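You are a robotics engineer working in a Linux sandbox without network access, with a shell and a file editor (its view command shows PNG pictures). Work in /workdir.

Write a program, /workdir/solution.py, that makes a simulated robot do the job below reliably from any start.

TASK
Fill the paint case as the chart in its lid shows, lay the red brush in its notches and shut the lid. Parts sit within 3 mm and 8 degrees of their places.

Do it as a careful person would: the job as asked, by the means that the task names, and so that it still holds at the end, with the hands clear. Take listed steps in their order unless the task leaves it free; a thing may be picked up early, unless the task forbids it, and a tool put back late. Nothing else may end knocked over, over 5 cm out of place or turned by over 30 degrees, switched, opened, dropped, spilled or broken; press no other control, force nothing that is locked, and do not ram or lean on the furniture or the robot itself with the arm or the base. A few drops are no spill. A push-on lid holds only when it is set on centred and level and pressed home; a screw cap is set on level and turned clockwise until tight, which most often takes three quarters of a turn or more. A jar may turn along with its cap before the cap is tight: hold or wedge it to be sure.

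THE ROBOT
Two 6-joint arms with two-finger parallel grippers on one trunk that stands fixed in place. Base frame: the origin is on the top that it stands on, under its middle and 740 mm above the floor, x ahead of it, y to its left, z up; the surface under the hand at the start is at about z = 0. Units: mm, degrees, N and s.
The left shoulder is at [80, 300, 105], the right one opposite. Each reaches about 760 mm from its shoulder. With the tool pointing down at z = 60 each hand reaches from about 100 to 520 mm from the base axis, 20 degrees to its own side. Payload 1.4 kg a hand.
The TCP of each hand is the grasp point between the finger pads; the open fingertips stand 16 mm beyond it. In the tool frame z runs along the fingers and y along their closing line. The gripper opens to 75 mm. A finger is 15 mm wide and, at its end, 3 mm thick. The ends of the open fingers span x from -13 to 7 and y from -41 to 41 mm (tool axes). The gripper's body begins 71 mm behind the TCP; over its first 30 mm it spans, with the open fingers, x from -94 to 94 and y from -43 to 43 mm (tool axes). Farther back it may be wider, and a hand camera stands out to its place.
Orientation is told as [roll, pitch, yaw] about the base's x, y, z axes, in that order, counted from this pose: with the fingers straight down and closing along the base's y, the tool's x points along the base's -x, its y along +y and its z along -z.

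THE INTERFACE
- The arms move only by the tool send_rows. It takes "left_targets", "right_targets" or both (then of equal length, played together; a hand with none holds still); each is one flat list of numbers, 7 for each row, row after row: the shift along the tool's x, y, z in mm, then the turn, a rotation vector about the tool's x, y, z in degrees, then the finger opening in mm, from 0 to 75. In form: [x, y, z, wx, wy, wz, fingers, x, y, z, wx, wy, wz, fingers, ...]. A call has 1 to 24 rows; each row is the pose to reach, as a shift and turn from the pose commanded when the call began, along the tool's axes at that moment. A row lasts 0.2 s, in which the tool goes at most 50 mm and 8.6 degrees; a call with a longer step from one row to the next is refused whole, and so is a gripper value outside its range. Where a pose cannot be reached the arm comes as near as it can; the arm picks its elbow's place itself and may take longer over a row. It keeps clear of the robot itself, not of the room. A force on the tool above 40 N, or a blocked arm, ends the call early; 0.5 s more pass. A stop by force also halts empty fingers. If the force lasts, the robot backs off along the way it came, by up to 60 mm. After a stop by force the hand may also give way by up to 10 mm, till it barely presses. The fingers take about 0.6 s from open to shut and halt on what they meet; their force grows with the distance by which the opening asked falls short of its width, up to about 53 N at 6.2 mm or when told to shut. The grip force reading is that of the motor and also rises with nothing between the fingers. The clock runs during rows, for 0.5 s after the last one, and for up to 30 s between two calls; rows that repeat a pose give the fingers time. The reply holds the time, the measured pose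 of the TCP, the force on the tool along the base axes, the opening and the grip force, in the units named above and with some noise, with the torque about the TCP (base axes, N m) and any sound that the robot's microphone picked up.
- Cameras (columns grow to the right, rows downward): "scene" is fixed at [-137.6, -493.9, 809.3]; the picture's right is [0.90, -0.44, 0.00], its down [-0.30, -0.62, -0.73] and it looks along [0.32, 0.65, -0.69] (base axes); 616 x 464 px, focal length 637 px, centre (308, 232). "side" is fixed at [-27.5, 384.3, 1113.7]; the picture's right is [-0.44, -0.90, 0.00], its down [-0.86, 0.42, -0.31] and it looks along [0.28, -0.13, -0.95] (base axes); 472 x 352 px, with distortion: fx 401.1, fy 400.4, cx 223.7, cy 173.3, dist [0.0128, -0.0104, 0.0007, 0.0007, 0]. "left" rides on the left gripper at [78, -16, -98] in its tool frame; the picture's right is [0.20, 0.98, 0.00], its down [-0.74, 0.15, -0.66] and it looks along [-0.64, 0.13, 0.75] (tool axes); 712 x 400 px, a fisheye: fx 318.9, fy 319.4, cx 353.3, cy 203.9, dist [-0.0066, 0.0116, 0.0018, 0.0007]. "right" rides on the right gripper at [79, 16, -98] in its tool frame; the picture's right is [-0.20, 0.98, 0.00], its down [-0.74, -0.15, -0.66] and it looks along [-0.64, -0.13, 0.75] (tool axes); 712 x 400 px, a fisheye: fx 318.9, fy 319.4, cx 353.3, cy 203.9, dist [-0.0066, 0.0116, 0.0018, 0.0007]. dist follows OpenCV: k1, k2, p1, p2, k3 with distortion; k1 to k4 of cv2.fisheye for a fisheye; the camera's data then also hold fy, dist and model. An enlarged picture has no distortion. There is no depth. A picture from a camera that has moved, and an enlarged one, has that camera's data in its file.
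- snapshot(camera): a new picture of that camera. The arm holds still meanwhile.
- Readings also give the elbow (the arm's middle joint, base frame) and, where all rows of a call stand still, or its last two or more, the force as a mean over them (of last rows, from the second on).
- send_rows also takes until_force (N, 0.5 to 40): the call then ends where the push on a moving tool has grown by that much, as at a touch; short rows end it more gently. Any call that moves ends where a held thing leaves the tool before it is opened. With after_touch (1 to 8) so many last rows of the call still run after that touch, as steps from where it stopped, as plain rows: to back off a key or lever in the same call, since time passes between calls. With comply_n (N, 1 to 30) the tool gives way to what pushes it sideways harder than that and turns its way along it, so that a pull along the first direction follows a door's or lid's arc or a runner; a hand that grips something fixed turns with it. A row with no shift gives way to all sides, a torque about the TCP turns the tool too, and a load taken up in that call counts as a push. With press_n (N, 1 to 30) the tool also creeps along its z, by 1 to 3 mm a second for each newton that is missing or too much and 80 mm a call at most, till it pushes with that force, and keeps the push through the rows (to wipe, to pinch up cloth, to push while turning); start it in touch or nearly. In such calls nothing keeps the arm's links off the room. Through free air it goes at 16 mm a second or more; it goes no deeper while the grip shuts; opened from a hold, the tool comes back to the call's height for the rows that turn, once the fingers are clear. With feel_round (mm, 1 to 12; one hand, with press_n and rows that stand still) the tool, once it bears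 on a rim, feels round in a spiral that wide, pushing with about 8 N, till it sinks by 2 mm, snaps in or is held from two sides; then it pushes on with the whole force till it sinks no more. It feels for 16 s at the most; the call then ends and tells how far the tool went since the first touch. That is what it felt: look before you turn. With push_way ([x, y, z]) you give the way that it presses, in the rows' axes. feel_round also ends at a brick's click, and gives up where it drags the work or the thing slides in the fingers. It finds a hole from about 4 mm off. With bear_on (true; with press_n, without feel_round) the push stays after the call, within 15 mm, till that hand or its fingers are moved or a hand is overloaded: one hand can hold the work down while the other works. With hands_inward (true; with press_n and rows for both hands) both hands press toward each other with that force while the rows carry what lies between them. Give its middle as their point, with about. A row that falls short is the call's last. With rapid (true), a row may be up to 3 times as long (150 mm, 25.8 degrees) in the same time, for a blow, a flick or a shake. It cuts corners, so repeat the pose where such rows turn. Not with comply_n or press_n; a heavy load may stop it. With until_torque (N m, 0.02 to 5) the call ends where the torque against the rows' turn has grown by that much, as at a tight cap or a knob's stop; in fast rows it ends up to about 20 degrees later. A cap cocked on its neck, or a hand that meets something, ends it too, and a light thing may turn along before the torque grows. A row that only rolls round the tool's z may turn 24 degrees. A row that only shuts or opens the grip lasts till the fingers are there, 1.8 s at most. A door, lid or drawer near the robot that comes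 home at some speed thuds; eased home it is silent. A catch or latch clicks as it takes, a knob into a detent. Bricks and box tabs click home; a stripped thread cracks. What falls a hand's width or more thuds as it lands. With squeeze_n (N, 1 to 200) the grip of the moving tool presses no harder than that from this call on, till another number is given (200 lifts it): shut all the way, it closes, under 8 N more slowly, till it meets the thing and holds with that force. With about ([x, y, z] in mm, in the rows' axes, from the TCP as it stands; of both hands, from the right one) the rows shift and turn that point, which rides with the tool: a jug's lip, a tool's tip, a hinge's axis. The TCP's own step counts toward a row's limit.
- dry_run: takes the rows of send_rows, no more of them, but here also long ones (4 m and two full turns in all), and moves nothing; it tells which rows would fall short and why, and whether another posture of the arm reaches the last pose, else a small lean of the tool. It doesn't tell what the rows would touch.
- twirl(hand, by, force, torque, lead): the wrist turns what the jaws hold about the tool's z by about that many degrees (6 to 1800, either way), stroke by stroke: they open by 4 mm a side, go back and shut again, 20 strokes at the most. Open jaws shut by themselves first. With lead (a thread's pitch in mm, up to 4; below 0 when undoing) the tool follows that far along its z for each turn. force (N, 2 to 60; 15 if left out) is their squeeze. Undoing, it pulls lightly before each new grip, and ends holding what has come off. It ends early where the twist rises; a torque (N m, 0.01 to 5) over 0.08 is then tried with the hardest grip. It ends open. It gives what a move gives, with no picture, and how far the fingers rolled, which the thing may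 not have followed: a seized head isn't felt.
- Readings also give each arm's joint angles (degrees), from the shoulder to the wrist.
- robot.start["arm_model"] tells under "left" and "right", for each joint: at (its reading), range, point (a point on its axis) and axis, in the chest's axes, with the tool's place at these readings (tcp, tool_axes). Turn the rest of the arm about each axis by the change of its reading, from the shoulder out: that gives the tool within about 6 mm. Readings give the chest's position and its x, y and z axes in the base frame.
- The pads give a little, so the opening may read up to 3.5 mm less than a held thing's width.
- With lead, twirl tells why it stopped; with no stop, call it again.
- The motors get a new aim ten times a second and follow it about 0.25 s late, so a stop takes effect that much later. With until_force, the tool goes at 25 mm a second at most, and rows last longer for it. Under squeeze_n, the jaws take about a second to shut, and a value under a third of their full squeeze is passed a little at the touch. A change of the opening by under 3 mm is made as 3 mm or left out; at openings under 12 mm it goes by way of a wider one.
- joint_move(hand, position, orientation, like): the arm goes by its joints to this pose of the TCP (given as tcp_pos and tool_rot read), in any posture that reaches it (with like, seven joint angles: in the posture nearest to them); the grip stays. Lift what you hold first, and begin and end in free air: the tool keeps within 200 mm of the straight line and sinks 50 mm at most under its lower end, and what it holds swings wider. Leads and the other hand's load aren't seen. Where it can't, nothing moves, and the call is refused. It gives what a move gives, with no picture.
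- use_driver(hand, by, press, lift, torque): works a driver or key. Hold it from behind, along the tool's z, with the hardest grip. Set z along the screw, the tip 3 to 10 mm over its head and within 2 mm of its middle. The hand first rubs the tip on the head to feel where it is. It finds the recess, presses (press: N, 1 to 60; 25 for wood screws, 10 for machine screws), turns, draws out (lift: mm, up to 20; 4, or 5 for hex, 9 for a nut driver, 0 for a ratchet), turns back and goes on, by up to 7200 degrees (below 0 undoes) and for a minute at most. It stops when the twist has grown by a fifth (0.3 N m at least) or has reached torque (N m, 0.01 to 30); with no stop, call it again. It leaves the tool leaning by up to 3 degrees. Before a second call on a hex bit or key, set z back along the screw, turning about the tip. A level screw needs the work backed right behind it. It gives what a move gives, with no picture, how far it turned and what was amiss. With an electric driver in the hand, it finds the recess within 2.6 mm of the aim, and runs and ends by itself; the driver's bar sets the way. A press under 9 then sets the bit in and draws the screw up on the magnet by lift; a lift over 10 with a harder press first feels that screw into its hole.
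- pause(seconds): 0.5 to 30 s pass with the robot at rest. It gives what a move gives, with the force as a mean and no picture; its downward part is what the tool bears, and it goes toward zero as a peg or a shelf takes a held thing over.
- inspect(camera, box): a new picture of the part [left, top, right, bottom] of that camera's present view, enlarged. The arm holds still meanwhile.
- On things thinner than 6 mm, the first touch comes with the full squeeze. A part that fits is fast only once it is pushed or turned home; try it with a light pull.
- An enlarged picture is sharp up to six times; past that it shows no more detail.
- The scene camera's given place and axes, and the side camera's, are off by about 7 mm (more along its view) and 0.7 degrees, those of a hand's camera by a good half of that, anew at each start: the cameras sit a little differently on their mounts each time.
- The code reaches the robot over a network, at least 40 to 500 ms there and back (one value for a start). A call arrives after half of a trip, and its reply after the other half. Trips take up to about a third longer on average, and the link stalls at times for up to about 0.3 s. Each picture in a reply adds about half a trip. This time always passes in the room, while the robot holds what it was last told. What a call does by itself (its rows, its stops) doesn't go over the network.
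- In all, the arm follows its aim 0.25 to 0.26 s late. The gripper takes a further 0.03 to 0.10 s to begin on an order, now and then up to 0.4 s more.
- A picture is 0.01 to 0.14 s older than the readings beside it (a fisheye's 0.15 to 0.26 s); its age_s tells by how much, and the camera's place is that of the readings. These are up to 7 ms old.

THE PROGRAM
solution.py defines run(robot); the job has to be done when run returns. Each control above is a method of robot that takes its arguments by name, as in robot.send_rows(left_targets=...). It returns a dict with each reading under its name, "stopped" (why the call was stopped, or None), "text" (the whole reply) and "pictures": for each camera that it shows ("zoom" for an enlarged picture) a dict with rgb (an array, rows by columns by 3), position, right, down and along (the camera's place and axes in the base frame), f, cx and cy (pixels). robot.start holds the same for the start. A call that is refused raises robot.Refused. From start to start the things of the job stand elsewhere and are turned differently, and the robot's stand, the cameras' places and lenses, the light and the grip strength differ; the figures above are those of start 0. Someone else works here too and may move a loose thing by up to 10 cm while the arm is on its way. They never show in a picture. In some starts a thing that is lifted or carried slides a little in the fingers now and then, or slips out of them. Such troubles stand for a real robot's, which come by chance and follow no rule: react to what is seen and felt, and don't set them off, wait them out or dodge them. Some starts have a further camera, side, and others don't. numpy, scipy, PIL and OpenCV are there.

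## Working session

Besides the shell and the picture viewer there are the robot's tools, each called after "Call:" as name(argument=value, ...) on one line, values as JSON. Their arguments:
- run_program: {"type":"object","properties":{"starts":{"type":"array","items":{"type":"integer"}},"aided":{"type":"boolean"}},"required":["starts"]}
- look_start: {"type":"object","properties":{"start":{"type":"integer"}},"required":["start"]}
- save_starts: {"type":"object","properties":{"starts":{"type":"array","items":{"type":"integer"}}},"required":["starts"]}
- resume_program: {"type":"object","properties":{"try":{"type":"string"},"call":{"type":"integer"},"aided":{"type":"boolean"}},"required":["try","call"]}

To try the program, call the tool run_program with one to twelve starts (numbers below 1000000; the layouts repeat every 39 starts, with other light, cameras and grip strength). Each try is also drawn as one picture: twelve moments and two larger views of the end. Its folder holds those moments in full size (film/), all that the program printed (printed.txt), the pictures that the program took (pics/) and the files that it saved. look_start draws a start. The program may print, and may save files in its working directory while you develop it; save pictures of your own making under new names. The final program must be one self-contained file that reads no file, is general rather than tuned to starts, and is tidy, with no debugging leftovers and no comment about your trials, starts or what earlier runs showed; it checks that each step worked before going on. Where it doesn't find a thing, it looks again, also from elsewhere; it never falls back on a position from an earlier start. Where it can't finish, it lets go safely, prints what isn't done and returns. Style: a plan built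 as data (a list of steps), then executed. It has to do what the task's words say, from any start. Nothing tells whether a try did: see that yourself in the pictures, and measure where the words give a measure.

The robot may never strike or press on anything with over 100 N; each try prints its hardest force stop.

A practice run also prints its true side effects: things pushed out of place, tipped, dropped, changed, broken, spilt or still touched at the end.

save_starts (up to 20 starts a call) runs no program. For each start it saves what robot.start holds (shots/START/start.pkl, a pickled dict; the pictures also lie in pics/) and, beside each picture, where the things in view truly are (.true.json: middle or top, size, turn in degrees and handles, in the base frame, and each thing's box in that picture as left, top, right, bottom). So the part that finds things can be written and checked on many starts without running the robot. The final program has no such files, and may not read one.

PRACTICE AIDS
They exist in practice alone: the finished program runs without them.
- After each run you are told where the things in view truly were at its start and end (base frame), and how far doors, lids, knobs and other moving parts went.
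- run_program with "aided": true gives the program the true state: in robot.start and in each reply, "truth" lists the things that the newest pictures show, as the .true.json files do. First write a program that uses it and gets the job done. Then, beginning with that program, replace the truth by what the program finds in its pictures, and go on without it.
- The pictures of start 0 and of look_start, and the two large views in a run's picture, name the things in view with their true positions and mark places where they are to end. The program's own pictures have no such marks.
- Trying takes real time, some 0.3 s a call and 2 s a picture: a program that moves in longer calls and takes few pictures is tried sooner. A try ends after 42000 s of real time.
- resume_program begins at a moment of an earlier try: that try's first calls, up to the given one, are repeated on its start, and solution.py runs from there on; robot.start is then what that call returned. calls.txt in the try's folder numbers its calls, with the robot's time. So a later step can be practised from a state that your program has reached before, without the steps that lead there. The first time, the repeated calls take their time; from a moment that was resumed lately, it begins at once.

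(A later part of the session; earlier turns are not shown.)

```bash
cd /workdir; cat src/55_scene.py src/60_job.py
```

```text
# ---------------------------------------------------------------------------
# What is known of the things
# ---------------------------------------------------------------------------

ALIKE = 0.33


class Scene:
    """The things on the table, kept up to date from each wide picture."""

    def __init__(self, trodden):
        self.table, self.trodden = Table(), trodden
        self.case, self.case_doubt, self.lid, self.seen_shut = None, np.inf, LID_OPEN, False
        self.swatches = [[] for _ in WELLS]
        self.pans, self.filled = [], []
        self.brush, self.rest, self.brush_laid = None, None, False

    def lid_blocks(self):
        return [] if self.case is None else lid_blocks(self.case, self.lid)

    def low_blocks(self, without=None):
        boxes = [part.block(part.pose) for part in self.pans + [self.brush] if part and part is not without
                 and part.pose is not None]
        if self.case is not None:
            boxes += case_blocks(self.case) + notch_blocks(self.case)
            boxes += [pan_block(self.case @ shift(*WELLS[k], FLOOR_Z)) for k in self.filled]
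        return boxes + ([] if self.rest is None else rest_blocks(self.rest))

    def obstacles(self, without=None):
        """Till the case is found, its lid may stand anywhere."""
        lid = self.lid_blocks() or [block(HERE, (170, -900, 0), (900, 900, 175))]
        return self.low_blocks(without) + lid + [self.table]

    def complete(self):
        return self.brush and len(self.assignment()) + len(self.filled) == len(WELLS)

    def take_in(self, picture, arm=None):
        """Bring everything up to date from a wide picture. Gives the case's fit in it, or None."""
        case = self.track_case(picture, arm)
        self.track_pans(picture, arm)
        self.track_brush(picture)
        self.table.add(picture, self.lid_blocks())
        self.update_table()
        return case

    def update_table(self):
        lid = [] if self.case is None else lid_blocks(self.case, LID_OPEN)[:1]
        self.table.update(self.low_blocks() + lid + self.trodden + FOOT_PLATES)

    def track_case(self, picture, arm):
        """Find the case in a picture, near where it was if that is known. Gives the fit or None."""
        if self.case is None:
            self.table.add(picture, [])
            places = Table.CELLS[::2, ::2][cv2.erode(np.uint8(~self.table.bare), disc(11))[::2, ::2] > 0]
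            places = places[picture.shows(picture.pixels(places)) & (picture.sharpness(places) > 0.42)]
            places = places[(norm(places - (350, 0, 0)) < 420) & (places[:, 0] > 130)]
            guesses = level_frames(places, range(0, 360, 6))
            fit = find_case(picture, guesses, FINE_STAGES, self.filled, self.lid) if len(places) else None
        elif self.lid == 0:
            fit = find_shut_case(picture, self.case)
            self.seen_shut |= fit is not None
            return fit
        else:
            fit = self.refind_case(picture)
        if fit is None:
            return None
        if arm:
            arm.learn_level(picture, fit)
        doubt = picture.doubt(fit.pose[:3, 3])
        if self.case is None or doubt < self.case_doubt + 8 or norm(fit.pose[:2, 3] - self.case[:2, 3]) > 1.5 * doubt:
            self.place_case(fit.pose, doubt)
        for k, readings in enumerate(self.swatches if self.lid == LID_OPEN else []):
            colour = swatch_colour(picture, fit.pose, k)
            if colour is not None:
                readings.append((picture.sharpness(fit.pose[:3, 3]), colour))
        return fit

    def place_case(self, pose, doubt):
        """Parts that lie in the case go along with it."""
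        case = level(pose)
        for part in self.pans + [self.brush] if self.case is not None else []:
            if part and part.pose is not None and (np.abs(apply(inv(self.case), part.pose[:3, 3])[:2]) < CASE_HALF).all():
                part.pose = case @ inv(self.case) @ part.pose
        self.case, self.case_doubt = case, doubt

    def lose(self, part, pose):
        """Forget a part that has fallen at this pose, so that it is looked for."""
        self.pans = [pan for pan in self.pans if pan is not part]
        self.brush = None if part is self.brush else self.brush
        self.table.unseen[norm(Table.CELLS[..., :2] - pose[:2, 3]) < 90] = 1.0

    def refind_case(self, picture):
        tray = apply(self.case, grid(np.linspace(-110, 110, 7), (-60, -14, 42), (TRAY_Z,)))
        if (picture.shows(picture.pixels(tray)) & in_sight(tray, picture.pose[:3, 3], self.lid_blocks())).sum() < 4:
            return None
        near = find_case(picture, self.case[None], NEAR_STAGES, self.filled, self.lid)
        if near and near.share > 0.78:
            return near
        far = find_case(picture, self.case @ moves(120, 7, 30, 5), FINE_STAGES, self.filled, self.lid)
        return max(filter(None, (near, far)), key=lambda fit: fit.found * fit.share, default=None)

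    def track_pans(self, picture, arm):
        """Merge the pans in a picture with the known ones; forget those in whose place it shows bare table."""
        places = Table.CELLS[40:-20, 30:-30].reshape(-1, 3)
        if self.case is not None:
            places = places[case_blocks(self.case)[0].distance(places) > 8]
        sightings = []
        for fit in find_pans(picture, places):
            colour, doubt = pan_colour(picture, fit.pose), picture.doubt(fit.pose[:3, 3])
            if colour is not None and doubt < 45:
                sightings.append(Pan(level(fit.pose), doubt, [(picture.sharpness(fit.pose[:3, 3]), colour)]))
        lying = [pan for pan in self.pans if pan.pose is not None]
        costs = np.array([[norm(new.pose[:2, 3] - old.pose[:2, 3]) / (12 + new.doubt + old.doubt)
                           + 2 * colour_gap(new.colour, old.colour) for old in lying] for new in sightings])
        costs = np.minimum(costs.reshape(len(sightings), len(lying)), 1.4)
        pairs = [(sightings[i], lying[j]) for i, j in zip(*linear_sum_assignment(costs)) if costs[i, j] < 1.4]
        for new, old in pairs:
            old.readings += new.readings
            if new.doubt < old.doubt + 3:
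                old.pose, old.doubt = new.pose, new.doubt
        met = [pan for pair in pairs for pan in pair]
        self.pans = [pan for pan in self.pans if pan in met or pan not in lying or not self.gone(picture, pan)]
        self.pans += [pan for pan in sightings if pan not in met]

    @staticmethod
    def gone(picture, part):
        """Whether the picture shows bare table all over where a part should be."""
        place = part.pose[:3, 3] * (1, 1, 0)
        reach = 1 + picture.doubt(place) / 2
        pixels = picture.pixels(place + grid((-reach, 0, reach), (-reach, 0, reach), (8,)))
        return (picture.sharpness(place) > 0.6 and picture.shows(pixels, 12).all()
                and picture.sample(pixels, picture.kinds[GREEN]).mean() > 0.85)

    def track_brush(self, picture):
        if self.brush_laid or self.brush and self.brush.pose is None:
            return
        fit = find_brush(picture, (REST_Z,) if self.brush is None and self.rest is None else (REST_Z, BRUSH_RADIUS))
        if fit is None:
            if self.brush and self.gone(picture, self.brush):
                self.brush = None
            return
        place, known = fit.pose[:3, 3], self.brush
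        doubt = picture.doubt(place)
        if known is None or doubt < known.doubt + 3 or norm(place[:2] - known.pose[:2, 3]) > 15 + 2 * doubt:
            on_rest = place[2] > (REST_Z + BRUSH_RADIUS) / 2
            self.brush = known or Brush(fit.pose, doubt)
            self.brush.pose, self.brush.doubt = level(fit.pose, REST_Z if on_rest else BRUSH_RADIUS), doubt
            self.rest = level(fit.pose) if on_rest else self.rest

    def assignment(self):
        """For each empty well whose colour has been found, the pan."""
        wells = [k for k, readings in enumerate(self.swatches) if readings and k not in self.filled]
        if not wells or not self.pans:
            return {}
        chart = np.array([best_colour(self.swatches[k]) for k in wells])
        costs = np.minimum(colour_gap(chart[:, None], np.array([pan.colour for pan in self.pans])), ALIKE)
        return {wells[i]: self.pans[j] for i, j in zip(*linear_sum_assignment(costs ** 2)) if costs[i, j] < ALIKE}

    def hiding_places(self):
        """Points on the table where something may still lie unseen, each with how likely that is."""
        weight = self.table.unseen * ~self.table.under(self.low_blocks() + FOOT_PLATES, 10)
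        weight = cv2.erode(weight, disc(2))[::4, ::4]
        places = Table.CELLS[::4, ::4] + (0, 0, 8)
        middle = (330, 0, 0) if self.case is None else self.case[:3, 3]
        weight = weight * ramp(norm(places - middle), 620, 380)
        weight *= ramp(np.minimum(*(norm(places - arm_base(side)) for side in SIDE)), 760, 640)
        weight *= np.where(self.table.at(self.table.to_edge, places) > 0, 1.0, 0.15)
        return places[weight > 0.01], weight[weight > 0.01]


# ---------------------------------------------------------------------------
# Getting about and looking round
# ---------------------------------------------------------------------------

def other(side):
    return "right" if side == "left" else "left"


class Moved(Setback):
    """Something is not where it was, and the plan for it has to be made anew."""

    def __init__(self, what):
        super().__init__(f"{what} was not where it had been")


class Awkward(Setback):
    """A part is held in a way that does not serve, and has to be put down and taken anew."""


def shifted(before, after, period=360):
    return norm(before[:2, 3] - after[:2, 3]) > 16 or abs(wrap(yaw_of(before) - yaw_of(after), period)) > 9


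class Rig:
    """The two arms and the cameras in the scene."""

    def __init__(self, robot):
        self.robot, self.rng = robot, np.random.default_rng(0)
        self.arms = {side: Arm(robot, side) for side in SIDE}
        self.scene = Scene([arm.shadow() for arm in self.arms.values()] + [block(HERE, (-50, -50, 0), (50, 50, 1))])
        self.fixed = {name: Picture(data) for name, data in robot.start["pictures"].items() if name not in SIDE}

    def space(self, arm, opening, without=None, other_at=None, loaded=True):
        """The room for an arm; other_at is a tool frame at which to imagine the other arm."""
        mate = self.arms[other(arm.side)]
        return Space(arm.side, self.scene.obstacles(without), opening, arm.load_balls() if loaded else None,
                     mate.balls(other_at))

    def travel(self, arm, goal, opening=None, wary=False):
        """Go to a tool frame by a clear way. If wary, stop short of it to see that the case has stayed put."""
        opening = arm.opening if opening is None else opening
        way = self.space(arm, arm.width if arm.load else max(opening, arm.opening)).way(arm.aim, goal, self.rng)
        if way is None:
            raise Setback(f"no clear way for the {arm.side} arm")
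        pace = 2.0 if arm.load else 3.5
        far = np.flatnonzero(norm(way[:, :3, 3] - goal[:3, 3]) > 90)
        if wary and len(far) > 3:
            arm.move(way[:far[-1] + 1], opening, pace)
            case, way = self.scene.case, way[far[-1] + 1:]
            self.glance(arm)
            if shifted(case, self.scene.case):
                raise Moved("the case")
        arm.move(way, opening, pace)

    def berth(self, arm):
        """A place near its own base where an arm is out of the way."""
        space = Space(arm.side, self.scene.obstacles(), OPEN)
        out = SIDE[arm.side]
        tools = space.tools([(bearing * out, radius, z, 0, pitch, 0) for bearing in (30, 10, -10, -30)
                             for radius in (190, 240) for z, pitch in ((130, -10), (205, -25))])
        return tools[np.argmax(np.minimum(space.gaps(tools), 20) - 0.1 * np.arange(len(tools)))]

    def park(self, arm):
        berth = self.berth(arm)
        if norm(arm.aim[:3, 3] - berth[:3, 3]) > 10 or norm(to_vector(inv(arm.aim) @ berth)[3:]) > 5:
            self.travel(arm, berth)

    def hide_robot(self, picture, looking=None):
        for arm in self.arms.values():
            centres, radii = arm.balls()
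            count = sum(map(len, LINK_BALLS[:2])) if arm is looking else len(radii)
            picture.hide_balls(centres[:count], np.maximum(radii[:count], 9))
        for post in POSTS:
            centres = line(post.a, post.b, 20)
            picture.hide_balls(centres, np.full(len(centres), post.radius))
        return picture

    def glance(self, arm):
        """Take in a wide picture from a hand's camera."""
        picture = self.hide_robot(arm.glance(), arm)
        if arm.load:
            arm.hide_load(picture, 6.0)
        return picture, self.scene.take_in(picture, arm)

    def zoom_fixed(self, name, middle, reach):
        """Take in a fixed camera's enlarged picture of a square on the table, if that is in its view."""
        lens = self.fixed[name]
        pixels = lens.pixels(middle + grid((-reach, reach), (-reach, reach), (0, 30)))
        low, high = np.clip(pixels.min(0), 0, lens.size), np.clip(pixels.max(0), 0, lens.size)
        if (high - low).min() > 25 and np.abs(pixels).max() < 5000:
            zoom = self.robot.inspect(camera=name, box=np.r_[low, high].astype(int).tolist())["pictures"]["zoom"]
            self.scene.take_in(self.hide_robot(Picture(zoom, lens.gain)))

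    def scan_fixed(self):
        """Go over the table with the fixed cameras wherever something may still be hiding."""
        for name, lens in self.fixed.items():
            picture = self.hide_robot(Picture(self.robot.snapshot(camera=name)["pictures"][name], lens.gain))
            self.scene.take_in(picture)
            tiles = list(grid((20, 290, 540), (-420, -140, 140, 420), (0,)))
            while tiles and not self.scene.complete():
                places, weights = self.scene.hiding_places()
                weights = weights * picture.shows(picture.pixels(places)) * (self.scene.table.at(
                    self.scene.table.to_edge, places) > 0) * in_sight(places, picture.pose[:3, 3], self.scene.lid_blocks())
                gains = [weights @ (np.abs(places - tile)[:, :2].max(1) < 150) for tile in tiles]
                if max(gains) < 1.0:
                    break
                self.zoom_fixed(name, tiles.pop(int(np.argmax(gains))), 175)

    def view(self, places, weights, normal=(0, 0, 1), least=0.5):
        """Move a hand to where its camera sees most of the places, and take that in. False if there is no such view."""
        if len(places) > 350:
            chosen = self.rng.choice(len(places), 350, p=weights / weights.sum())
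            places, weights = places[chosen], np.full(350, weights.sum() / 350)
        offers = []
        for arm in (arm for arm in self.arms.values() if not arm.load and arm.at_lid is None):
            space = self.space(arm, OPEN)
            options = self.rng.uniform((-130, 130, 70, -118, -60, -40), (130, 620, 330, 118, 15, 40), (4000, 6))
            options = options[joint_room(joints_of(arm.side, space.tools(options))) > 6]
            cameras = space.tools(options) @ arm.mount
            way = cameras[:, None, :3, 3] - places
            worth = (arm.lens.shows(arm.lens.project(apply(inv(cameras), places)), 30) * ramp(norm(way), 640, 330)
                     * ramp((unit(way) * normal).sum(-1), 0.2, 0.6)
                     * in_sight(places, cameras[:, None, :3, 3], self.scene.lid_blocks()[:1])) @ weights
            rating = worth / (1 + space.length(options, space.coordinates(arm.aim)) / 2500)
            best = np.argsort(-rating)[:200]
            best = best[(space.gaps(space.tools(options[best])) > 18) & (worth[best] > least)]
            offers += [(rating[k], arm, space, space.tools(options[k])) for k in best[:3]]
        for _, arm, space, tool in sorted(offers, key=lambda offer: -offer[0]):
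            way = space.way(arm.aim, tool, self.rng)
            if way is not None:
                arm.move(way, OPEN, pace=3.5)
                self.glance(arm)
                return True
        return False

    def look_again(self, found):
        """Search afresh for something that is not where it was."""
        self.scene.table.unseen = np.maximum(self.scene.table.unseen, 0.15)
        self.scan_fixed()
        for _ in range(8):
            if found() or not self.view(*self.scene.hiding_places()):
                break
```

```bash
cd /workdir; cat src/62_carry.py src/64_lid.py
```

```text
# ---------------------------------------------------------------------------
# Choosing how to move a part
# ---------------------------------------------------------------------------

GAPE, STANDOFF = 16.0, (60.0, 35.0)


@dataclass
class Move:
    rating: float
    arm: Arm
    grip: Grip
    goal: np.ndarray


def rate_stops(space, tools):
    """How well a hand can come down to each tool frame, by its clearance and its joints' room; -inf if not at all."""
    stops = np.array([shift(z=z) @ tools for z in (0.0, 7.0, STANDOFF[-1])])
    room = joint_room(joints_of(space.side, stops)).min(0)
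    ratings = np.full(len(tools), -np.inf)
    worth = np.flatnonzero(room > 4)
    if len(worth):
        down, low, high = space.gaps(stops[:, worth]).reshape(3, -1)
        gap = np.minimum(low, high)
        reach = norm(tools[worth, :2, 3] - arm_base(space.side)[:2])
        rating = np.minimum(gap, 9) + 0.4 * np.minimum(room[worth], 14) - 0.008 * reach - 2 * np.maximum(4 - gap, 0)
        ratings[worth] = np.where((down > 0.3) & (gap > 1.5), rating, -np.inf)
    return ratings


def release_opening(width):
    """Between two seated pans the fingers have little room."""
    return width + (7.0 if width == PAN[0] else 12.0)


def free_arms(rig):
    """Each arm that may pick something up, with where the other one will be meanwhile."""
    for arm in rig.arms.values():
        mate = rig.arms[other(arm.side)]
        if arm.at_lid is None:
            yield arm, rig.berth(mate) if mate.at_lid is None else mate.at_lid


def ways_to_pick(rig, part):
    """For each free arm: the other arm's place, and the rated grips by which it can take the part, best first."""
    grips = part.grips()
    for arm, other_at in free_arms(rig):
        rated = []
        for width in {grip.width for grip in grips}:
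            some = [grip for grip in grips if grip.width == width]
            ratings = rate_stops(rig.space(arm, width + GAPE, part, other_at, False), part.pose @ [g.tool for g in some])
            rated += [(rating + grip.liking, grip) for rating, grip in zip(ratings, some) if rating > -np.inf]
        yield arm, other_at, sorted(rated, key=lambda pair: -pair[0])


def ways_to_move(rig, part, goals, most_grips=99):
    """The ways in which one hand can bring a part to one of the goals, best first."""
    found = []
    for arm, other_at, rated in ways_to_pick(rig, part):
        for rating, grip in rated[:most_grips]:
            ratings = rate_stops(rig.space(arm, release_opening(grip.width), part, other_at, False), goals @ grip.tool)
            found += [Move(rating + more, arm, grip, goal) for more, goal in zip(ratings, goals) if more > -np.inf]
    return sorted(found, key=lambda move: -move.rating)


def free_spots(rig, part, count):
    """Level frames on bare table, well away from everything, the nearer ones to the part first."""
    scene = rig.scene
    places = np.column_stack([rig.rng.uniform((90, -450), (520, 450), (700, 2)), np.zeros(700)])
    size = part.block(HERE).half[:2].max()
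    gaps = [o.distance(places) for o in scene.low_blocks(part) + FOOT_PLATES]
    gaps += [o.distance(places) - 50 for o in POSTS + [scene.table]] + [scene.table.at(scene.table.to_edge, places) - 40]
    gaps += [o.distance(places + (0, 0, z)) - 45 for o in lid_blocks(scene.case, LID_OPEN) for z in (0, 150)]
    places = places[(np.min(gaps, 0) > size + 22) & scene.table.at(scene.table.bare, places)]
    middle = (part.pose[:3, 3] + (280, 0, 0)) / 2
    places = places[np.argsort(norm(places - middle) * rig.rng.uniform(0.4, 1, len(places)))[:count]]
    height = BRUSH_RADIUS if isinstance(part, Brush) else 0.0
    return frame(rot(2, rig.rng.uniform(0, 360, len(places))), places + (0, 0, height))


def ways_to_set_aside(rig, part):
    spots = free_spots(rig, part, 12)
    return ways_to_move(rig, part, (spots[:, None] @ frame(rot(2, np.arange(0, 360, 60)))).reshape(-1, 4, 4), 5)


def way_by_table(rig, part, goals):
    """A move to a free spot from which one more move brings the part to a goal, or None."""
    found, tried, lying = [], [], part.pose
    for move in ways_to_set_aside(rig, part):
        if len(tried) < 14 and sum(norm(move.goal[:2, 3] - spot[:2, 3]) < 1 for spot in tried) < 3:
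            tried.append(move.goal)
            part.pose = move.goal
            found += [(move.rating + 2 * onward.rating, move) for onward in ways_to_move(rig, part, goals)[:1]]
            part.pose = lying
            if len(found) > 3:
                break
    return max(found, key=lambda pair: pair[0], default=(0, None))[1]


# ---------------------------------------------------------------------------
# Picking up and putting down
# ---------------------------------------------------------------------------

def raised(rig, arm, tool, opening, heights, without=None):
    """The tool frame lifted by the first of the heights that leaves it room."""
    tools = np.array([shift(z=z) @ tool for z in heights])
    room = np.minimum(rig.space(arm, opening, without).gaps(tools), 2 * joint_room(joints_of(arm.side, tools)))
    return tools[np.argmax(np.minimum(room, 10) - 0.01 * np.arange(len(tools)))]


def look_closely(rig, arm, part):
    """Measure a lying part from near by; gives its frame as this hand sees it."""
    picture = arm.look(apply(part.pose, (0, 0, 8)), 145 if isinstance(part, Pan) else 260)
    fit = part.locate(picture)
    if fit is None:
        raise Moved(f"the {part.NAME}")
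    if isinstance(part, Pan) and part.pose[2, 3] < 1.5 and tilt_of(part.pose) < 1:
        arm.learn_level(picture, fit)
    return fit.pose


def pick(rig, part, move, still_wanted=lambda: True):
    arm, grip, scene = move.arm, move.grip, rig.scene
    mate, opening = rig.arms[other(arm.side)], grip.width + GAPE
    if mate.at_lid is None:
        rig.park(mate)
    planned, case = part.pose, scene.case
    rig.travel(arm, raised(rig, arm, planned @ grip.tool, opening, STANDOFF), opening, wary=near_lid(scene, planned))
    rig.glance(arm)
    if part not in scene.pans + [scene.brush] or shifted(planned, part.pose, 180) or not still_wanted():
        raise Moved(f"the {part.NAME}")
    if shifted(case, scene.case):
        raise Moved("the case")
    if abs(wrap(yaw_of(part.pose) - yaw_of(planned))) > 90:
        if isinstance(part, Brush):
            raise Moved("the brush")
        part.pose = part.pose @ flat(0, 0, 180)
    arm.settle(shift(z=16) @ part.pose @ grip.tool)
    pose = look_closely(rig, arm, part)
    arm.settle(pose @ grip.tool @ inv(arm.tool) @ arm.aim, (0, 0, -9.0))
    arm.move(opening=0, squeeze_n=part.SQUEEZE)
    if abs(arm.width + 1 - grip.width) > 3:
        arm.move(opening=opening)
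        raise Setback(f"the fingers did not close on the {part.NAME}")
    arm.load, part.pose = Load(part, inv(arm.tool) @ pose, arm.width), None
    arm.move(raised(rig, arm, arm.aim, arm.width, (33.0, 25.0)), pace=1.2)


def near_lid(scene, pose):
    return min(box.distance(pose[:3, 3] + (0, 0, 100)) for box in scene.lid_blocks()) < 170


def measure_load(arm):
    """Take a close picture and find the held part in it."""
    load = arm.load
    picture = arm.look(arm.tool[:3, 3], 190 if isinstance(load.part, Pan) else 260)
    closing = np.abs(load.held[1, :3]) > 0.7
    spread = np.r_[np.where(closing, 0.5, 3.0), np.where(closing, 6.0, 1.0)]
    if isinstance(load.part, Brush):
        spread[3] = 0.1
    fits = []
    for slide in sorted(grid((0, -3, 3), (0,), (0, 3), (0,), (0, -10, 10), (0,)), key=norm):
        guess = arm.tool @ shift(z=12) @ from_vector(slide) @ shift(z=-12) @ load.held
        fits += filter(None, [load.part.fit(picture, guess, 2.0, spread)])
        if fits and fits[-1].share > 0.85:
            break
    if not fits:
        raise Setback(f"the {load.part.NAME} is not seen in the hand")
    load.held = inv(arm.tool) @ max(fits, key=lambda fit: fit.share * fit.found).pose
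    arm.hide_load(picture, 0.7)
    return picture


def let_go(rig, arm, opening):
    """Open the fingers and lift them clear."""
    load, arm.load = arm.load, None
    load.part.pose, load.part.doubt = arm.tool @ load.held, 6.0
    arm.move(opening=opening)
    arm.move([shift(z=12) @ arm.aim, raised(rig, arm, arm.aim, opening, (32.0, 24.0))], pace=0.8)


def set_down(rig, arm, goal):
    """Stand the held part on the table."""
    rig.travel(arm, raised(rig, arm, goal @ inv(arm.load.held), arm.width, (33.0, 25.0)))
    measure_load(arm)
    part, held = arm.load.part, arm.load.held
    arm.move(shift(z=5) @ goal @ inv(held), pace=0.8)
    arm.lower(held[:3, 3], goal[2, 3] - 1.0, np.array([0, 0, 1.0]))
    let_go(rig, arm, arm.width + GAPE)
    part.pose = level(part.pose, goal[2, 3])
    rig.glance(arm)


# ---------------------------------------------------------------------------
# Putting parts into the case
# ---------------------------------------------------------------------------

def measure_case(rig, arm, picture):
    """The case's frame as this hand sees it in a close picture."""
    scene = rig.scene
    fit = find_case(picture, scene.case[None], NEAR_STAGES, scene.filled, scene.lid)
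    if fit is None:
        raise Moved("the case")
    arm.learn_level(picture, fit)
    scene.place_case(fit.pose, 4.0)
    return fit.pose


def approach(rig, arm, goals):
    """Bring the held part over the one of the goals (in the case's frame) that suits its grip, and give that goal."""
    scene, held = rig.scene, arm.load.held
    rig.park(rig.arms[other(arm.side)])
    ratings = rate_stops(rig.space(arm, arm.width + 3, loaded=False), shift(z=2) @ scene.case @ goals @ inv(held))
    if ratings.max() == -np.inf:
        raise Awkward(f"the {arm.load.part.NAME} cannot be put in as it is held")
    goal, case = goals[ratings.argmax()], scene.case
    rig.travel(arm, raised(rig, arm, case @ goal @ inv(held), arm.width, (30.0, 24.0)), wary=True)
    rig.glance(arm)
    if shifted(case, scene.case):
        raise Moved("the case")
    return goal


def seat_pan(rig, arm, well):
    """Tilt the pan, dip its low corner into the well, slide that into the well's corner, and level it going down."""
    turned = approach(rig, arm, well_goals(well))
    if turned[0, 0] < 0:
        arm.load.held = arm.load.held @ flat(0, 0, 180)
    mouth = shift(*WELLS[well], TRAY_Z)
    signs = np.where(apply(inv(rig.scene.case @ mouth), arm_base(arm.side))[:2] < 0, -1.0, 1.0)
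    corner, push = np.r_[signs * PAN[:2] / 2, 0], np.full(2, 3.5)

    def posed(gaps, z, tilt):
        r = rot(1, 6.0 * tilt * signs[0]) @ rot(0, -4.5 * tilt * signs[1])
        return frame(r, np.r_[signs * (np.array(WELL_HALF) - gaps), z]) @ shift(*-corner)

    def measure():
        place = measure_case(rig, arm, measure_load(arm)) @ mouth
        pan = inv(place) @ arm.tool @ arm.load.held
        low = apply(pan, corner)
        return place, pan, WELL_HALF - signs * low[:2], low[2]

    place, pan, gaps, height = measure()
    for _ in range(4):
        way = place[:3, :3] @ np.r_[3 * signs, -6]
        for n in range(6):
            hover = posed(2.2, 3.5 if height < 12 else 7.0, 1.0)
            aim = place @ hover @ inv(place @ pan) @ arm.aim
            arm.settle(between(arm.aim, aim, [1.0 if n < 2 else 0.6])[0] if height > 1 else aim, way)
            place, pan, gaps, height = measure()
            turn = to_vector(inv(hover) @ pan)[3:]
            if 0.9 < gaps.min() and gaps.max() < 3.8 and 0.5 < height < 9 and abs(turn[2]) < 0.6 and norm(turn) < 1.6:
                break
        arm.lower(apply(arm.load.held, corner), (place[:3, 3] - 2.0 * place[:3, 2]) @ place[:3, 2], place[:3, 2])
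        lag = inv(place @ posed(gaps, -2.0, 1.0)) @ arm.aim
        stages = (posed(-push, -2.2, 1.0), posed(-push, -4.5, 0.75), posed(-push / 3, -7.0, 0.0))
        arm.move([place @ stage @ lag for stage in stages], pace=0.25)
        place, pan, gaps, height = measure()
        if pan[2, 3] < -2.0 and tilt_of(pan) < 4 and np.abs(pan[:2, 3]).max() < 1.8:
            break
        push = np.clip(push + np.where(gaps > 0.8, 2.0, np.where(gaps < -0.5, -0.7, 0)), 2, 7)
        arm.move(shift(z=9) @ arm.tool, pace=0.5)
        place, pan, gaps, height = measure()
    else:
        raise Awkward("the pan did not go into its well")
    part = arm.load.part
    let_go(rig, arm, release_opening(PAN[np.abs(arm.load.held[1, :2]).argmax()]))
    confirm_seat(rig, arm, part, well)


def confirm_seat(rig, arm, part, well):
    scene, seat = rig.scene, shift(*WELLS[well], FLOOR_Z)
    part.pose = scene.case @ seat
    picture = arm.look(part.pose[:3, 3], 190)
    scene.filled.append(well)
    try:
        case = measure_case(rig, arm, picture)
    finally:
        scene.filled.remove(well)
    pan = find_lodged_pan(picture, case, seat)
    if pan is not None and sits(pan, seat):
        scene.filled.append(well)
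        scene.pans.remove(part)
    else:
        part.pose = part.pose if pan is None else scene.case @ pan
        raise Setback("the pan does not sit in its well")


def lay_in_notches(rig, arm):
    scene, brush = rig.scene, arm.load.part
    goal = approach(rig, arm, BRUSH_GOALS)
    height = 14.0
    for _ in range(8):
        place = measure_case(rig, arm, measure_load(arm)) @ goal
        off = inv(place) @ arm.tool @ arm.load.held
        ends = apply(off, [(-NOTCH_X, 0, 0), (NOTCH_X, 0, 0)])
        if abs(off[0, 3]) < 1.2 and np.abs(ends[:, 1]).max() < 1.5 and np.ptp(ends[:, 2]) < 2.5 and off[2, 3] < 11:
            break
        upright = frame(rot(0, np.degrees(np.arctan2(off[2, 1], off[2, 2]))), (0, 0, height))
        arm.settle(place @ upright @ inv(place @ off) @ arm.aim)
        height = 8.5
    arm.lower(arm.load.held[:3, 3], (place[:3, 3] + 0.5 * place[:3, 2]) @ place[:3, 2], place[:3, 2])
    let_go(rig, arm, release_opening(2 * BRUSH_RADIUS))
    brush.pose = scene.case @ goal
    picture = arm.look(brush.pose[:3, 3], 260)
    fit = brush.locate(picture)
    if fit is None:
        raise Setback("the brush is not seen in its notches")
    picture.hide(apply(inv(picture.pose), brush_block(fit.pose, 1.0).corners()))
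    laid = inv(measure_case(rig, arm, picture)) @ fit.pose
    brush.pose = scene.case @ level(laid, max(laid[2, 3], LAID_Z))
    x, y, z = (inv(goal) @ laid)[:3, 3]
    scene.brush_laid = abs(x) < 2.3 and abs(y) < 2.3 and z < 4 and abs(yaw_of(laid)) < 3


# ---------------------------------------------------------------------------
# Turning the lid
# ---------------------------------------------------------------------------

@dataclass
class Fork:
    """A way to turn the lid with its top edge loosely between the open fingers, so that it can neither fall nor slam."""
    arm: Arm
    x: float
    flip: int
    slant: float
    slopes: tuple

    OVERLAP, PLAY = 17.0, 9.0

    def at(self, case, angle):
        """The tool frame and the opening for a lid's angle. Below 10 degrees the lower finger slides out from under it."""
        slope = np.clip(angle, *self.slopes)
        edge = apply(lid_frame(HERE, max(angle, 0)), (self.x, -LID_LENGTH, LID_INNER))
        axes = frame(rot(0, -slope), edge)
        skew, thick = np.radians(slope - max(angle, 0)), LID_OUTER - LID_INNER
        depth = self.OVERLAP + thick * max(0.0, -np.sin(skew))
        inner, outer = min(0.0, depth * np.tan(skew)), thick / np.cos(skew) + depth * np.tan(skew)
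        outer = max(outer, thick * np.cos(skew))
        inner -= self.PLAY * ramp(angle, 80, LID_OPEN)
        opening = min(OPEN, outer + self.PLAY - inner)
        tip = apply(axes, (0, depth, inner))
        if tip[2] < 14:
            tip = np.array([tip[0], edge[1] + (edge[2] - 14) / np.tan(np.radians(slope)) + 3 * min(angle, 0), 14])
        r = axes[:3, :3] @ rot(2, self.slant) @ rot(0, -90) @ rot(2, 90 + 90 * self.flip)
        return case @ frame(r, tip + axes[:3, 2] * opening / 2) @ shift(0, 0, -TIP_Z), opening

    def sweep(self, case, start, end, step=4.0):
        angles = np.linspace(start, end, int(abs(end - start) / step) + 2)
        tools, openings = zip(*(self.at(case, angle) for angle in angles))
        return angles, np.array(tools), np.array(openings)

    def before(self, case, distance):
        """The tool frame drawn back from the open lid."""
        tool = self.at(case, LID_OPEN)[0]
        return shift(*case[:3, :3] @ rot(0, -np.clip(LID_OPEN, *self.slopes)) @ (0, -distance, 0)) @ tool


def ways_to_fork(rig, end, sides=tuple(SIDE)):
    """Rated forks that can turn the lid from open to the angle, best first."""
    scene, found = rig.scene, []
    for side in sides:
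        arm = rig.arms[side]
        mate = rig.arms[other(side)]
        other_at = mate.balls(rig.berth(mate))
        for x, flip, slant, slopes in itertools.product(
                (-105, -92, 92, 105) + (-55, 55) * (end > 20), (-1, 1), (-60, -40, -20, 0, 20, 40, 60),
                ((45, 64), (45, 78), (45, 95), (52, 110))):
            fork = Fork(arm, x, flip, slant, slopes)
            angles, tools, openings = fork.sweep(scene.case, LID_OPEN, end, 14.0)
            tools = np.concatenate([[fork.before(scene.case, 45)], tools])
            room = joint_room(joints_of(side, tools)).min()
            if room < 4:
                continue
            gap = Space(side, scene.low_blocks() + [scene.table], OPEN, None, other_at).gaps(shift(z=8) @ tools).min()
            for angle, tool, opening in list(zip(angles, tools[1:], openings))[::2] if gap > 3 else []:
                gap = min(gap, 9 + Space(side, lid_blocks(scene.case, max(angle, 0)), opening).gaps(tool)[0])
            if gap > 3:
                found.append((min(gap, 12) + 0.4 * min(room, 14) - 0.06 * abs(slant) + 0.04 * min(slopes[1], 95), fork))
    return [fork for _, fork in sorted(found, key=lambda pair: -pair[0])]


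def take_lid(rig, fork, angle):
    """Put the fingers round the open lid's edge and ease it forward to the angle."""
    arm, scene = fork.arm, rig.scene
    rig.park(rig.arms[other(arm.side)])
    case = scene.case
    rig.travel(arm, fork.before(case, 45), OPEN, wary=True)
    rig.glance(arm)
    if shifted(case, scene.case):
        raise Moved("the case")
    arm.move([fork.before(scene.case, 35), fork.before(scene.case, 0)], OPEN, pace=0.7)
    turn_lid(rig, fork, angle)


def turn_lid(rig, fork, angle):
    arm, scene = fork.arm, rig.scene
    _, tools, openings = fork.sweep(scene.case, scene.lid, angle, 2.0)
    arm.at_lid, scene.lid = tools[-1], max(angle, 0)
    arm.move(tools, openings, pace=0.8)


def leave_lid_open(rig, fork):
    turn_lid(rig, fork, LID_OPEN)
    fork.arm.move([fork.before(rig.scene.case, 0), fork.before(rig.scene.case, 45)], OPEN)
    fork.arm.at_lid = None
    rig.glance(fork.arm)


def imagine_held_lid(rig, fork, angle, question):
    """The answer to a question about the scene, if the lid were held at the angle."""
    fork.arm.at_lid, rig.scene.lid = fork.at(rig.scene.case, angle)[0], angle
    try:
        return question()
    finally:
        fork.arm.at_lid, rig.scene.lid = None, LID_OPEN


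def best_hold(rig, part):
    """The fork and lid's angle that leave the other hand the best grip on a part behind the lid, or None."""
    def best_grip():
        return max((rated[0][0] for _, _, rated in ways_to_pick(rig, part) if rated), default=-np.inf)

    holds = []
    for side, angle in itertools.product(SIDE, (55.0, 30.0)):
        forks = ways_to_fork(rig, angle, [side])
        for fork in {(f.x, f.slant > 0, f.slant < 0): f for f in forks[::-1]}.values():
            rating = imagine_held_lid(rig, fork, angle, best_grip) + 0.03 * angle - 3 * forks.index(fork) / len(forks)
            holds += [(rating, fork, angle)] * (rating > -np.inf)
    return max(holds, key=lambda hold: hold[0])[1:] if holds else None
```

```bash
cd /workdir; cat src/70_survey.py dev/harness.py dev/build.sh dev/lib.py dev/exp_survey.py
```

```text
# ---------------------------------------------------------------------------
# The steps of the job
# ---------------------------------------------------------------------------

def raise_hands(rig):
    """Note what the first pictures show, and lift both hands above the height of any open lid."""
    for picture in rig.fixed.values():
        rig.scene.take_in(rig.hide_robot(picture))
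    for arm in rig.arms.values():
        rig.scene.take_in(rig.hide_robot(arm.adopt(rig.robot.start["pictures"][arm.side]), arm), arm)
    for arm in rig.arms.values():
        space = Space(arm.side, [], OPEN)
        bearing, radius, _, heading = space.coordinates(arm.aim)[:4]
        arm.move(space.tools([(bearing, radius, 205, heading, -20, 0), (bearing, 220, 205, 0, -25, 0)]), OPEN, pace=3)
    rig.scan_fixed()


def find_the_case(rig):
    for _ in range(5):
        if rig.scene.case is None:
            rig.view(*rig.scene.hiding_places())


def read_the_chart(rig):
    scene = rig.scene
    for _ in range(4):
        unread = [k for k, readings in enumerate(scene.swatches) if not readings]
        if unread:
            lid = lid_frame(scene.case, LID_OPEN)
            tray = apply(scene.case, grid(np.linspace(-100, 100, 4), (-40, 40), (TRAY_Z + 1,)))
            places = np.vstack([apply(lid, SWATCHES[unread] * (1, 1, 0) + (0, 0, LID_INNER - 1)), tray])
            normals = np.vstack([np.tile(-lid[:3, 2], (len(unread), 1)), np.tile((0, 0, 1), (len(tray), 1))])
            rig.view(places, np.r_[np.full(len(unread), 8 / len(unread)), np.ones(len(tray))], normals)


def search(rig, found, views=10):
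    for _ in range(views):
        if found() or not rig.view(*rig.scene.hiding_places()):
            break


def find_the_parts(rig):
    search(rig, rig.scene.complete)


def trapped_pans(rig):
    """The pans near the lid that no hand can get at."""
    return [pan for pan in rig.scene.assignment().values() if pan.pose is not None and near_lid(rig.scene, pan.pose)
            and not any(rated and rated[0][0] > 0 for _, _, rated in ways_to_pick(rig, pan))]


def clear_behind_lid(rig):
    """One hand holds the lid forward while the other looks behind it and fetches out what lies there."""
    scene = rig.scene
    behind = apply(scene.case, grid(np.linspace(-110, 110, 8), (112, 135, 160), (8,)))
    trapped = trapped_pans(rig)
    if not trapped and len(scene.assignment()) + len(scene.filled) == len(WELLS):
        return
    spot = behind[np.argmax(scene.table.at(scene.table.unseen, behind) - 0.002 * norm(behind - behind.mean(0)))]
    hold = best_hold(rig, trapped[0] if trapped else Pan(flat(*spot[:2], yaw_of(scene.case)), 0.0))
    if hold is None:
        raise Setback("the lid cannot be held aside")
    fork, angle = hold
    take_lid(rig, fork, angle)
    try:
        rig.glance(fork.arm)
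        if not trapped:
            rig.view(behind, np.ones(len(behind)))
        for pan in [pan for pan in scene.pans if pan in trapped or under_lid(scene.case, pan.pose)]:
            moves_aside = ways_to_set_aside(rig, pan) if pan in scene.pans else []
            if moves_aside:
                pick(rig, pan, moves_aside[0])
                set_down(rig, moves_aside[0].arm, moves_aside[0].goal)
    finally:
        helper = rig.arms[other(fork.arm.side)]
        steady(rig, helper)
        rig.park(helper)
        leave_lid_open(rig, fork)


def under_lid(case, pose):
    x, y, _ = apply(inv(case), pose[:3, 3])
    return abs(x) < CASE_HALF[0] + 10 and 0 < y - HINGE[1] < 110


def fetch(rig, wanted, goals):
    """Get the part that wanted() names into a hand that can bring it to a goal (in the case's frame)."""
    scene = rig.scene
    for arm in rig.arms.values():
        if arm.load and arm.load.part is wanted():
            return arm
        if arm.load:
            put_aside(rig, arm)
    if wanted() is None:
        rig.look_again(lambda: wanted() is not None)
    for _ in range(3):
        part = wanted()
        if part is None:
            clear_behind_lid(rig)
            continue
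        direct = ways_to_move(rig, part, scene.case @ goals)
        if direct and direct[0].rating > 0:
            pick(rig, part, direct[0], lambda: wanted() is part)
            return direct[0].arm
        move = way_by_table(rig, part, scene.case @ goals)
        if move:
            pick(rig, part, move)
            set_down(rig, move.arm, move.goal)
        elif direct:
            pick(rig, part, direct[0], lambda: wanted() is part)
            return direct[0].arm
        elif part in trapped_pans(rig):
            clear_behind_lid(rig)
        else:
            round_it = part.pose[:3, 3] + grid(np.linspace(-120, 120, 7), np.linspace(-120, 120, 7), (0,))
            rig.view(round_it, 0.1 + scene.table.at(scene.table.unseen, round_it))
    raise Setback("it is not found, or no hand can take it")


def put_aside(rig, arm):
    """Stand what a hand holds on a free spot."""
    load = arm.load
    load.part.pose = arm.tool @ load.held
    spots = free_spots(rig, load.part, 25)
    load.part.pose = None
    goals = (spots[:, None] @ frame(rot(2, np.arange(0, 360, 45)))).reshape(-1, 4, 4)
    ratings = rate_stops(rig.space(arm, arm.width + GAPE, loaded=False), shift(z=1) @ goals @ inv(load.held))
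    if not len(goals) or ratings.max() == -np.inf:
        raise Setback(f"there is no free spot for the {load.part.NAME}")
    set_down(rig, arm, goals[ratings.argmax()])


def fill_well(rig, well):
    arm = fetch(rig, lambda: rig.scene.assignment().get(well), well_goals(well))
    try:
        seat_pan(rig, arm, well)
    except Awkward:
        put_aside(rig, arm)
        raise


def lay_the_brush(rig):
    arm = fetch(rig, lambda: rig.scene.brush, BRUSH_GOALS)
    try:
        lay_in_notches(rig, arm)
    except Awkward:
        put_aside(rig, arm)
        raise


def shut_the_lid(rig):
    scene = rig.scene
    if scene.lid == LID_OPEN:
        forks = ways_to_fork(rig, -4.0)
        if not forks:
            raise Setback("no hand can turn the lid")
        arm = forks[0].arm
        take_lid(rig, forks[0], -4.0)
        arm.at_lid = None
        arm.move(raised(rig, arm, arm.aim, OPEN, (50.0, 30.0)), pace=1.5)
    top = apply(scene.case, loop(*CASE_HALF, HINGE[2] + LID_OUTER + 1, 30))
    rig.view(top, np.ones(len(top)))


def withdraw(rig):
    for arm in rig.arms.values():
        if arm.load:
            put_aside(rig, arm)
        rig.park(arm)


def steady(rig, arm):
    """After a setback: note whether the hand still holds its part, lift it clear and look round."""
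    if arm.load and arm.width < arm.load.width - 4:
        rig.scene.lose(arm.load.part, arm.tool @ arm.load.held)
        arm.load = None
    if arm.tool[2, 3] < 60:
        arm.move(raised(rig, arm, arm.tool, arm.width, (70 - arm.tool[2, 3], 25.0, 12.0)),
                 None if arm.load else max(arm.opening, arm.width + 4))
        rig.glance(arm)


# ---------------------------------------------------------------------------
# The plan
# ---------------------------------------------------------------------------

@dataclass
class Step:
    """do(rig) is tried till done(scene) holds; a step without done is through once it ends without a setback."""
    name: str
    do: object
    done: object = None
    tries: int = 3
    vital: bool = False


PLAN = [
    Step("raise the hands", raise_hands, vital=True),
    Step("find the case", find_the_case, lambda scene: scene.case is not None, vital=True),
    Step("read the chart", read_the_chart, lambda scene: all(scene.swatches), vital=True),
    Step("find the pans and the brush", find_the_parts),
    Step("fetch out pans from behind the lid", clear_behind_lid),
    *(Step(f"fill well {k % 6 + 1} of the {('back', 'front')[k // 6]} row", partial(fill_well, well=k),
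           lambda scene, k=k: k in scene.filled, tries=7, vital=True) for k in range(len(WELLS))),
    Step("lay the brush in its notches", lay_the_brush, lambda scene: scene.brush_laid, tries=7, vital=True),
    Step("shut the lid", shut_the_lid, lambda scene: scene.seen_shut, tries=5, vital=True),
]


def attempt(rig, step):
    """Whether the step got done."""
    for _ in range(step.tries):
        if step.done and step.done(rig.scene):
            return True
        try:
            step.do(rig)
            if not step.done:
                return True
        except (Setback, rig.robot.Refused) as setback:
            print(f"{step.name}: {setback}")
            for arm in rig.arms.values():
                with suppress(Setback, rig.robot.Refused):
                    steady(rig, arm)
    return bool(step.done and step.done(rig.scene))


def run(robot):
    rig = Rig(robot)
    for k, step in enumerate(PLAN):
        if not attempt(rig, step) and step.vital:
            print("Not done: " + "; ".join(later.name for later in PLAN[k:] if later.vital))
            break
    else:
        print("The case is filled, the brush laid in and the lid shut.")
    attempt(rig, Step("draw the hands back", withdraw))


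# ---- development harness (not part of the solution) ----
import pickle, time, traceback, sys
np.set_printoptions(precision=1, suppress=True, linewidth=200)
class Proxy:
    def __init__(s, robot):
        s._r = robot; s.Refused = robot.Refused; s.log = []; s.truth = {}; s.npic = 0; s.t0 = time.time()
        s.start = robot.start; s._note('start', {}, robot.start); s.clock = 0
    def _note(s, name, kw, r):
        s.log.append((name, kw, {k: ({c: {a: b for a, b in p.items() if a != 'rgb'} for c, p in v.items()} if k == 'pictures' else v) for k, v in r.items()}))
        s.npic += bool(r.get('pictures')); s.clock = r.get('clock', getattr(s, 'clock', 0))
        if r.get('truth') and r.get('pictures'): s.now = r['truth']
        if r.get('stopped'): dbg('STOP', name, r['stopped'][:200])
        for l in r.get('text', '').split('\n'):
            if 'sound' in l or 'heard' in l: dbg('SOUND', l[:150])
    def __getattr__(s, name):
        def call(**kw):
            r = getattr(s._r, name)(**kw); s._note(name, kw, r); return r
        return call
PX = None; DBG = []
def dbg(*a):
    DBG.append('[%d] ' % (len(PX.log) - 1 if PX else 0) + ' '.join(str(x) for x in a))
    if globals().get('LIVE'): print(DBG[-1])
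def wrapm(cls, name, after):
    f = getattr(cls, name) if not isinstance(cls, dict) else cls[name]
    def g(*a, **k):
        r = f(*a, **k); after(r, *a, **k); return r
    if isinstance(cls, dict): cls[name] = g
    else: setattr(cls, name, g)
def terr(pose, name):
    T = [t for t in getattr(PX, 'now', []) if t['name'] == name]
    if pose is None or not T: return None
    t = min(T, key=lambda t: norm(pose[:2, 3] - t['centre'][:2]))
    return int(norm(pose[:2, 3] - t['centre'][:2])), int(round(wrap(yaw_of(pose) - t['yaw'], 180 if name == 'paint pan' else 360)))
def _took(r, sc, picture, arm=None):
    dbg('pic', arm.side if arm else 'fixed', 'case', None if r is None else ('%.2f' % r.share, terr(r.pose, 'paint case')), 'pans', len(sc.pans), 'as', len(sc.assignment()), 'chart', sum(map(bool, sc.swatches)), 'brush', terr(sc.brush, 'watercolour brush') if sc.brush is not None else '-', arm.offsets if arm else '')
wrapm(Scene, 'take_in', _took)
_run = run
def run(robot):
    global PX
    PX = Proxy(robot)
    try: _run(PX)
    except Exception: traceback.print_exc(file=sys.stdout)
    finally:
        print('calls', len(PX.log), 'pics', PX.npic, 'clock', PX.clock, 'real %.0f' % (time.time() - PX.t0))
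        if not globals().get('LIVE'):
            pickle.dump(PX.log, open('log.pkl', 'wb')); open('dbg.txt', 'w').write('\n'.join(DBG) + '\n')
#!/bin/bash
# build.sh            -> final solution ; build.sh dev [extra files] -> with harness
cd /workdir
if [ "$1" = dev ]; then shift; cat src/*.py "$@" dev/harness.py > solution.py; else cat src/*.py > solution.py; fi
python -c "import ast;ast.parse(open('/workdir/solution.py').read())"
import sys,glob,pickle,time,json,os
sys.path.insert(0,'/workdir/dev')
for f in sorted(glob.glob('/workdir/src/*.py')): exec(compile(open(f).read(),f,'exec'))
np.set_printoptions(precision=2,suppress=True,linewidth=190)
def rpose(r,h):
    a=r[h+'_tool_rot'];return frame(rot(2,a[2])@rot(1,a[1])@rot(0,a[0])@TOOL_DOWN,r[h+'_tcp_pos'])
def loadlog(run): return pickle.load(open(glob.glob(f'/workdir/runs/{run}*')[0]+'/log.pkl','rb'))
def hide_hand0(p,T,w,grow=20):
    C=inv(p.pose)@T
    for s in(1,-1):
        for a,b in zip(FINGER,FINGER[1:]):
            pts=np.array([(x,s*(w/2+y),z) for z,f,bk,t in(a,b) for x in(f,bk) for y in(0,t)]);p.hide(apply(C,pts),grow)
    p.hide(apply(C,grid((-96,15),(-60,60),(-55,-75))),grow)
def draw(p,pts=(),scale=1):
    im=np.clip(p.rgb,0,255).astype(np.uint8).copy();im[p.hidden>0]=(im[p.hidden>0]*.6+(0,0,60)).astype(np.uint8)
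    if scale!=1: im=cv2.resize(im,None,fx=scale,fy=scale,interpolation=cv2.INTER_CUBIC)
    for P,c in pts:
        for u in p.pixels(P):
            if (abs(u)<5000).all(): cv2.circle(im,tuple(np.round(((u+.5)*scale-.5)*16).astype(int).tolist()),20,c,-1,cv2.LINE_AA,4)
    return im
def show(ims,cols=3,w=500,out='/workdir/view/m.png'):
    ims=[cv2.resize(i,(w,int(i.shape[0]*w/i.shape[1])),interpolation=cv2.INTER_AREA) for i in ims];h=max(i.shape[0] for i in ims)
    M=np.zeros((h*-(-len(ims)//cols),w*cols,3),np.uint8)
    for k,i in enumerate(ims): M[(k//cols)*h:(k//cols)*h+i.shape[0],(k%cols)*w:(k%cols+1)*w]=i
    cv2.imwrite(out,M[...,::-1])


def run(robot):
    rig = Rig(robot)
    globals()['RIG'] = rig
    for step in (raise_hands, find_the_case, read_the_chart, find_the_parts):
        step(rig); dbg('done', step.__name__)
    sc = rig.scene
    print('pans', len(sc.pans), 'assigned', len(sc.assignment()), 'brush', sc.brush is not None, 'missing', set(range(12)) - set(sc.assignment()))
    pickle.dump(dict(case=sc.case, pans=[(p.pose, p.doubt, p.readings) for p in sc.pans], sw=sc.swatches, brush=sc.brush, bare=sc.table.bare, unseen=np.float16(sc.table.unseen)), open('scene.pkl', 'wb'))
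```

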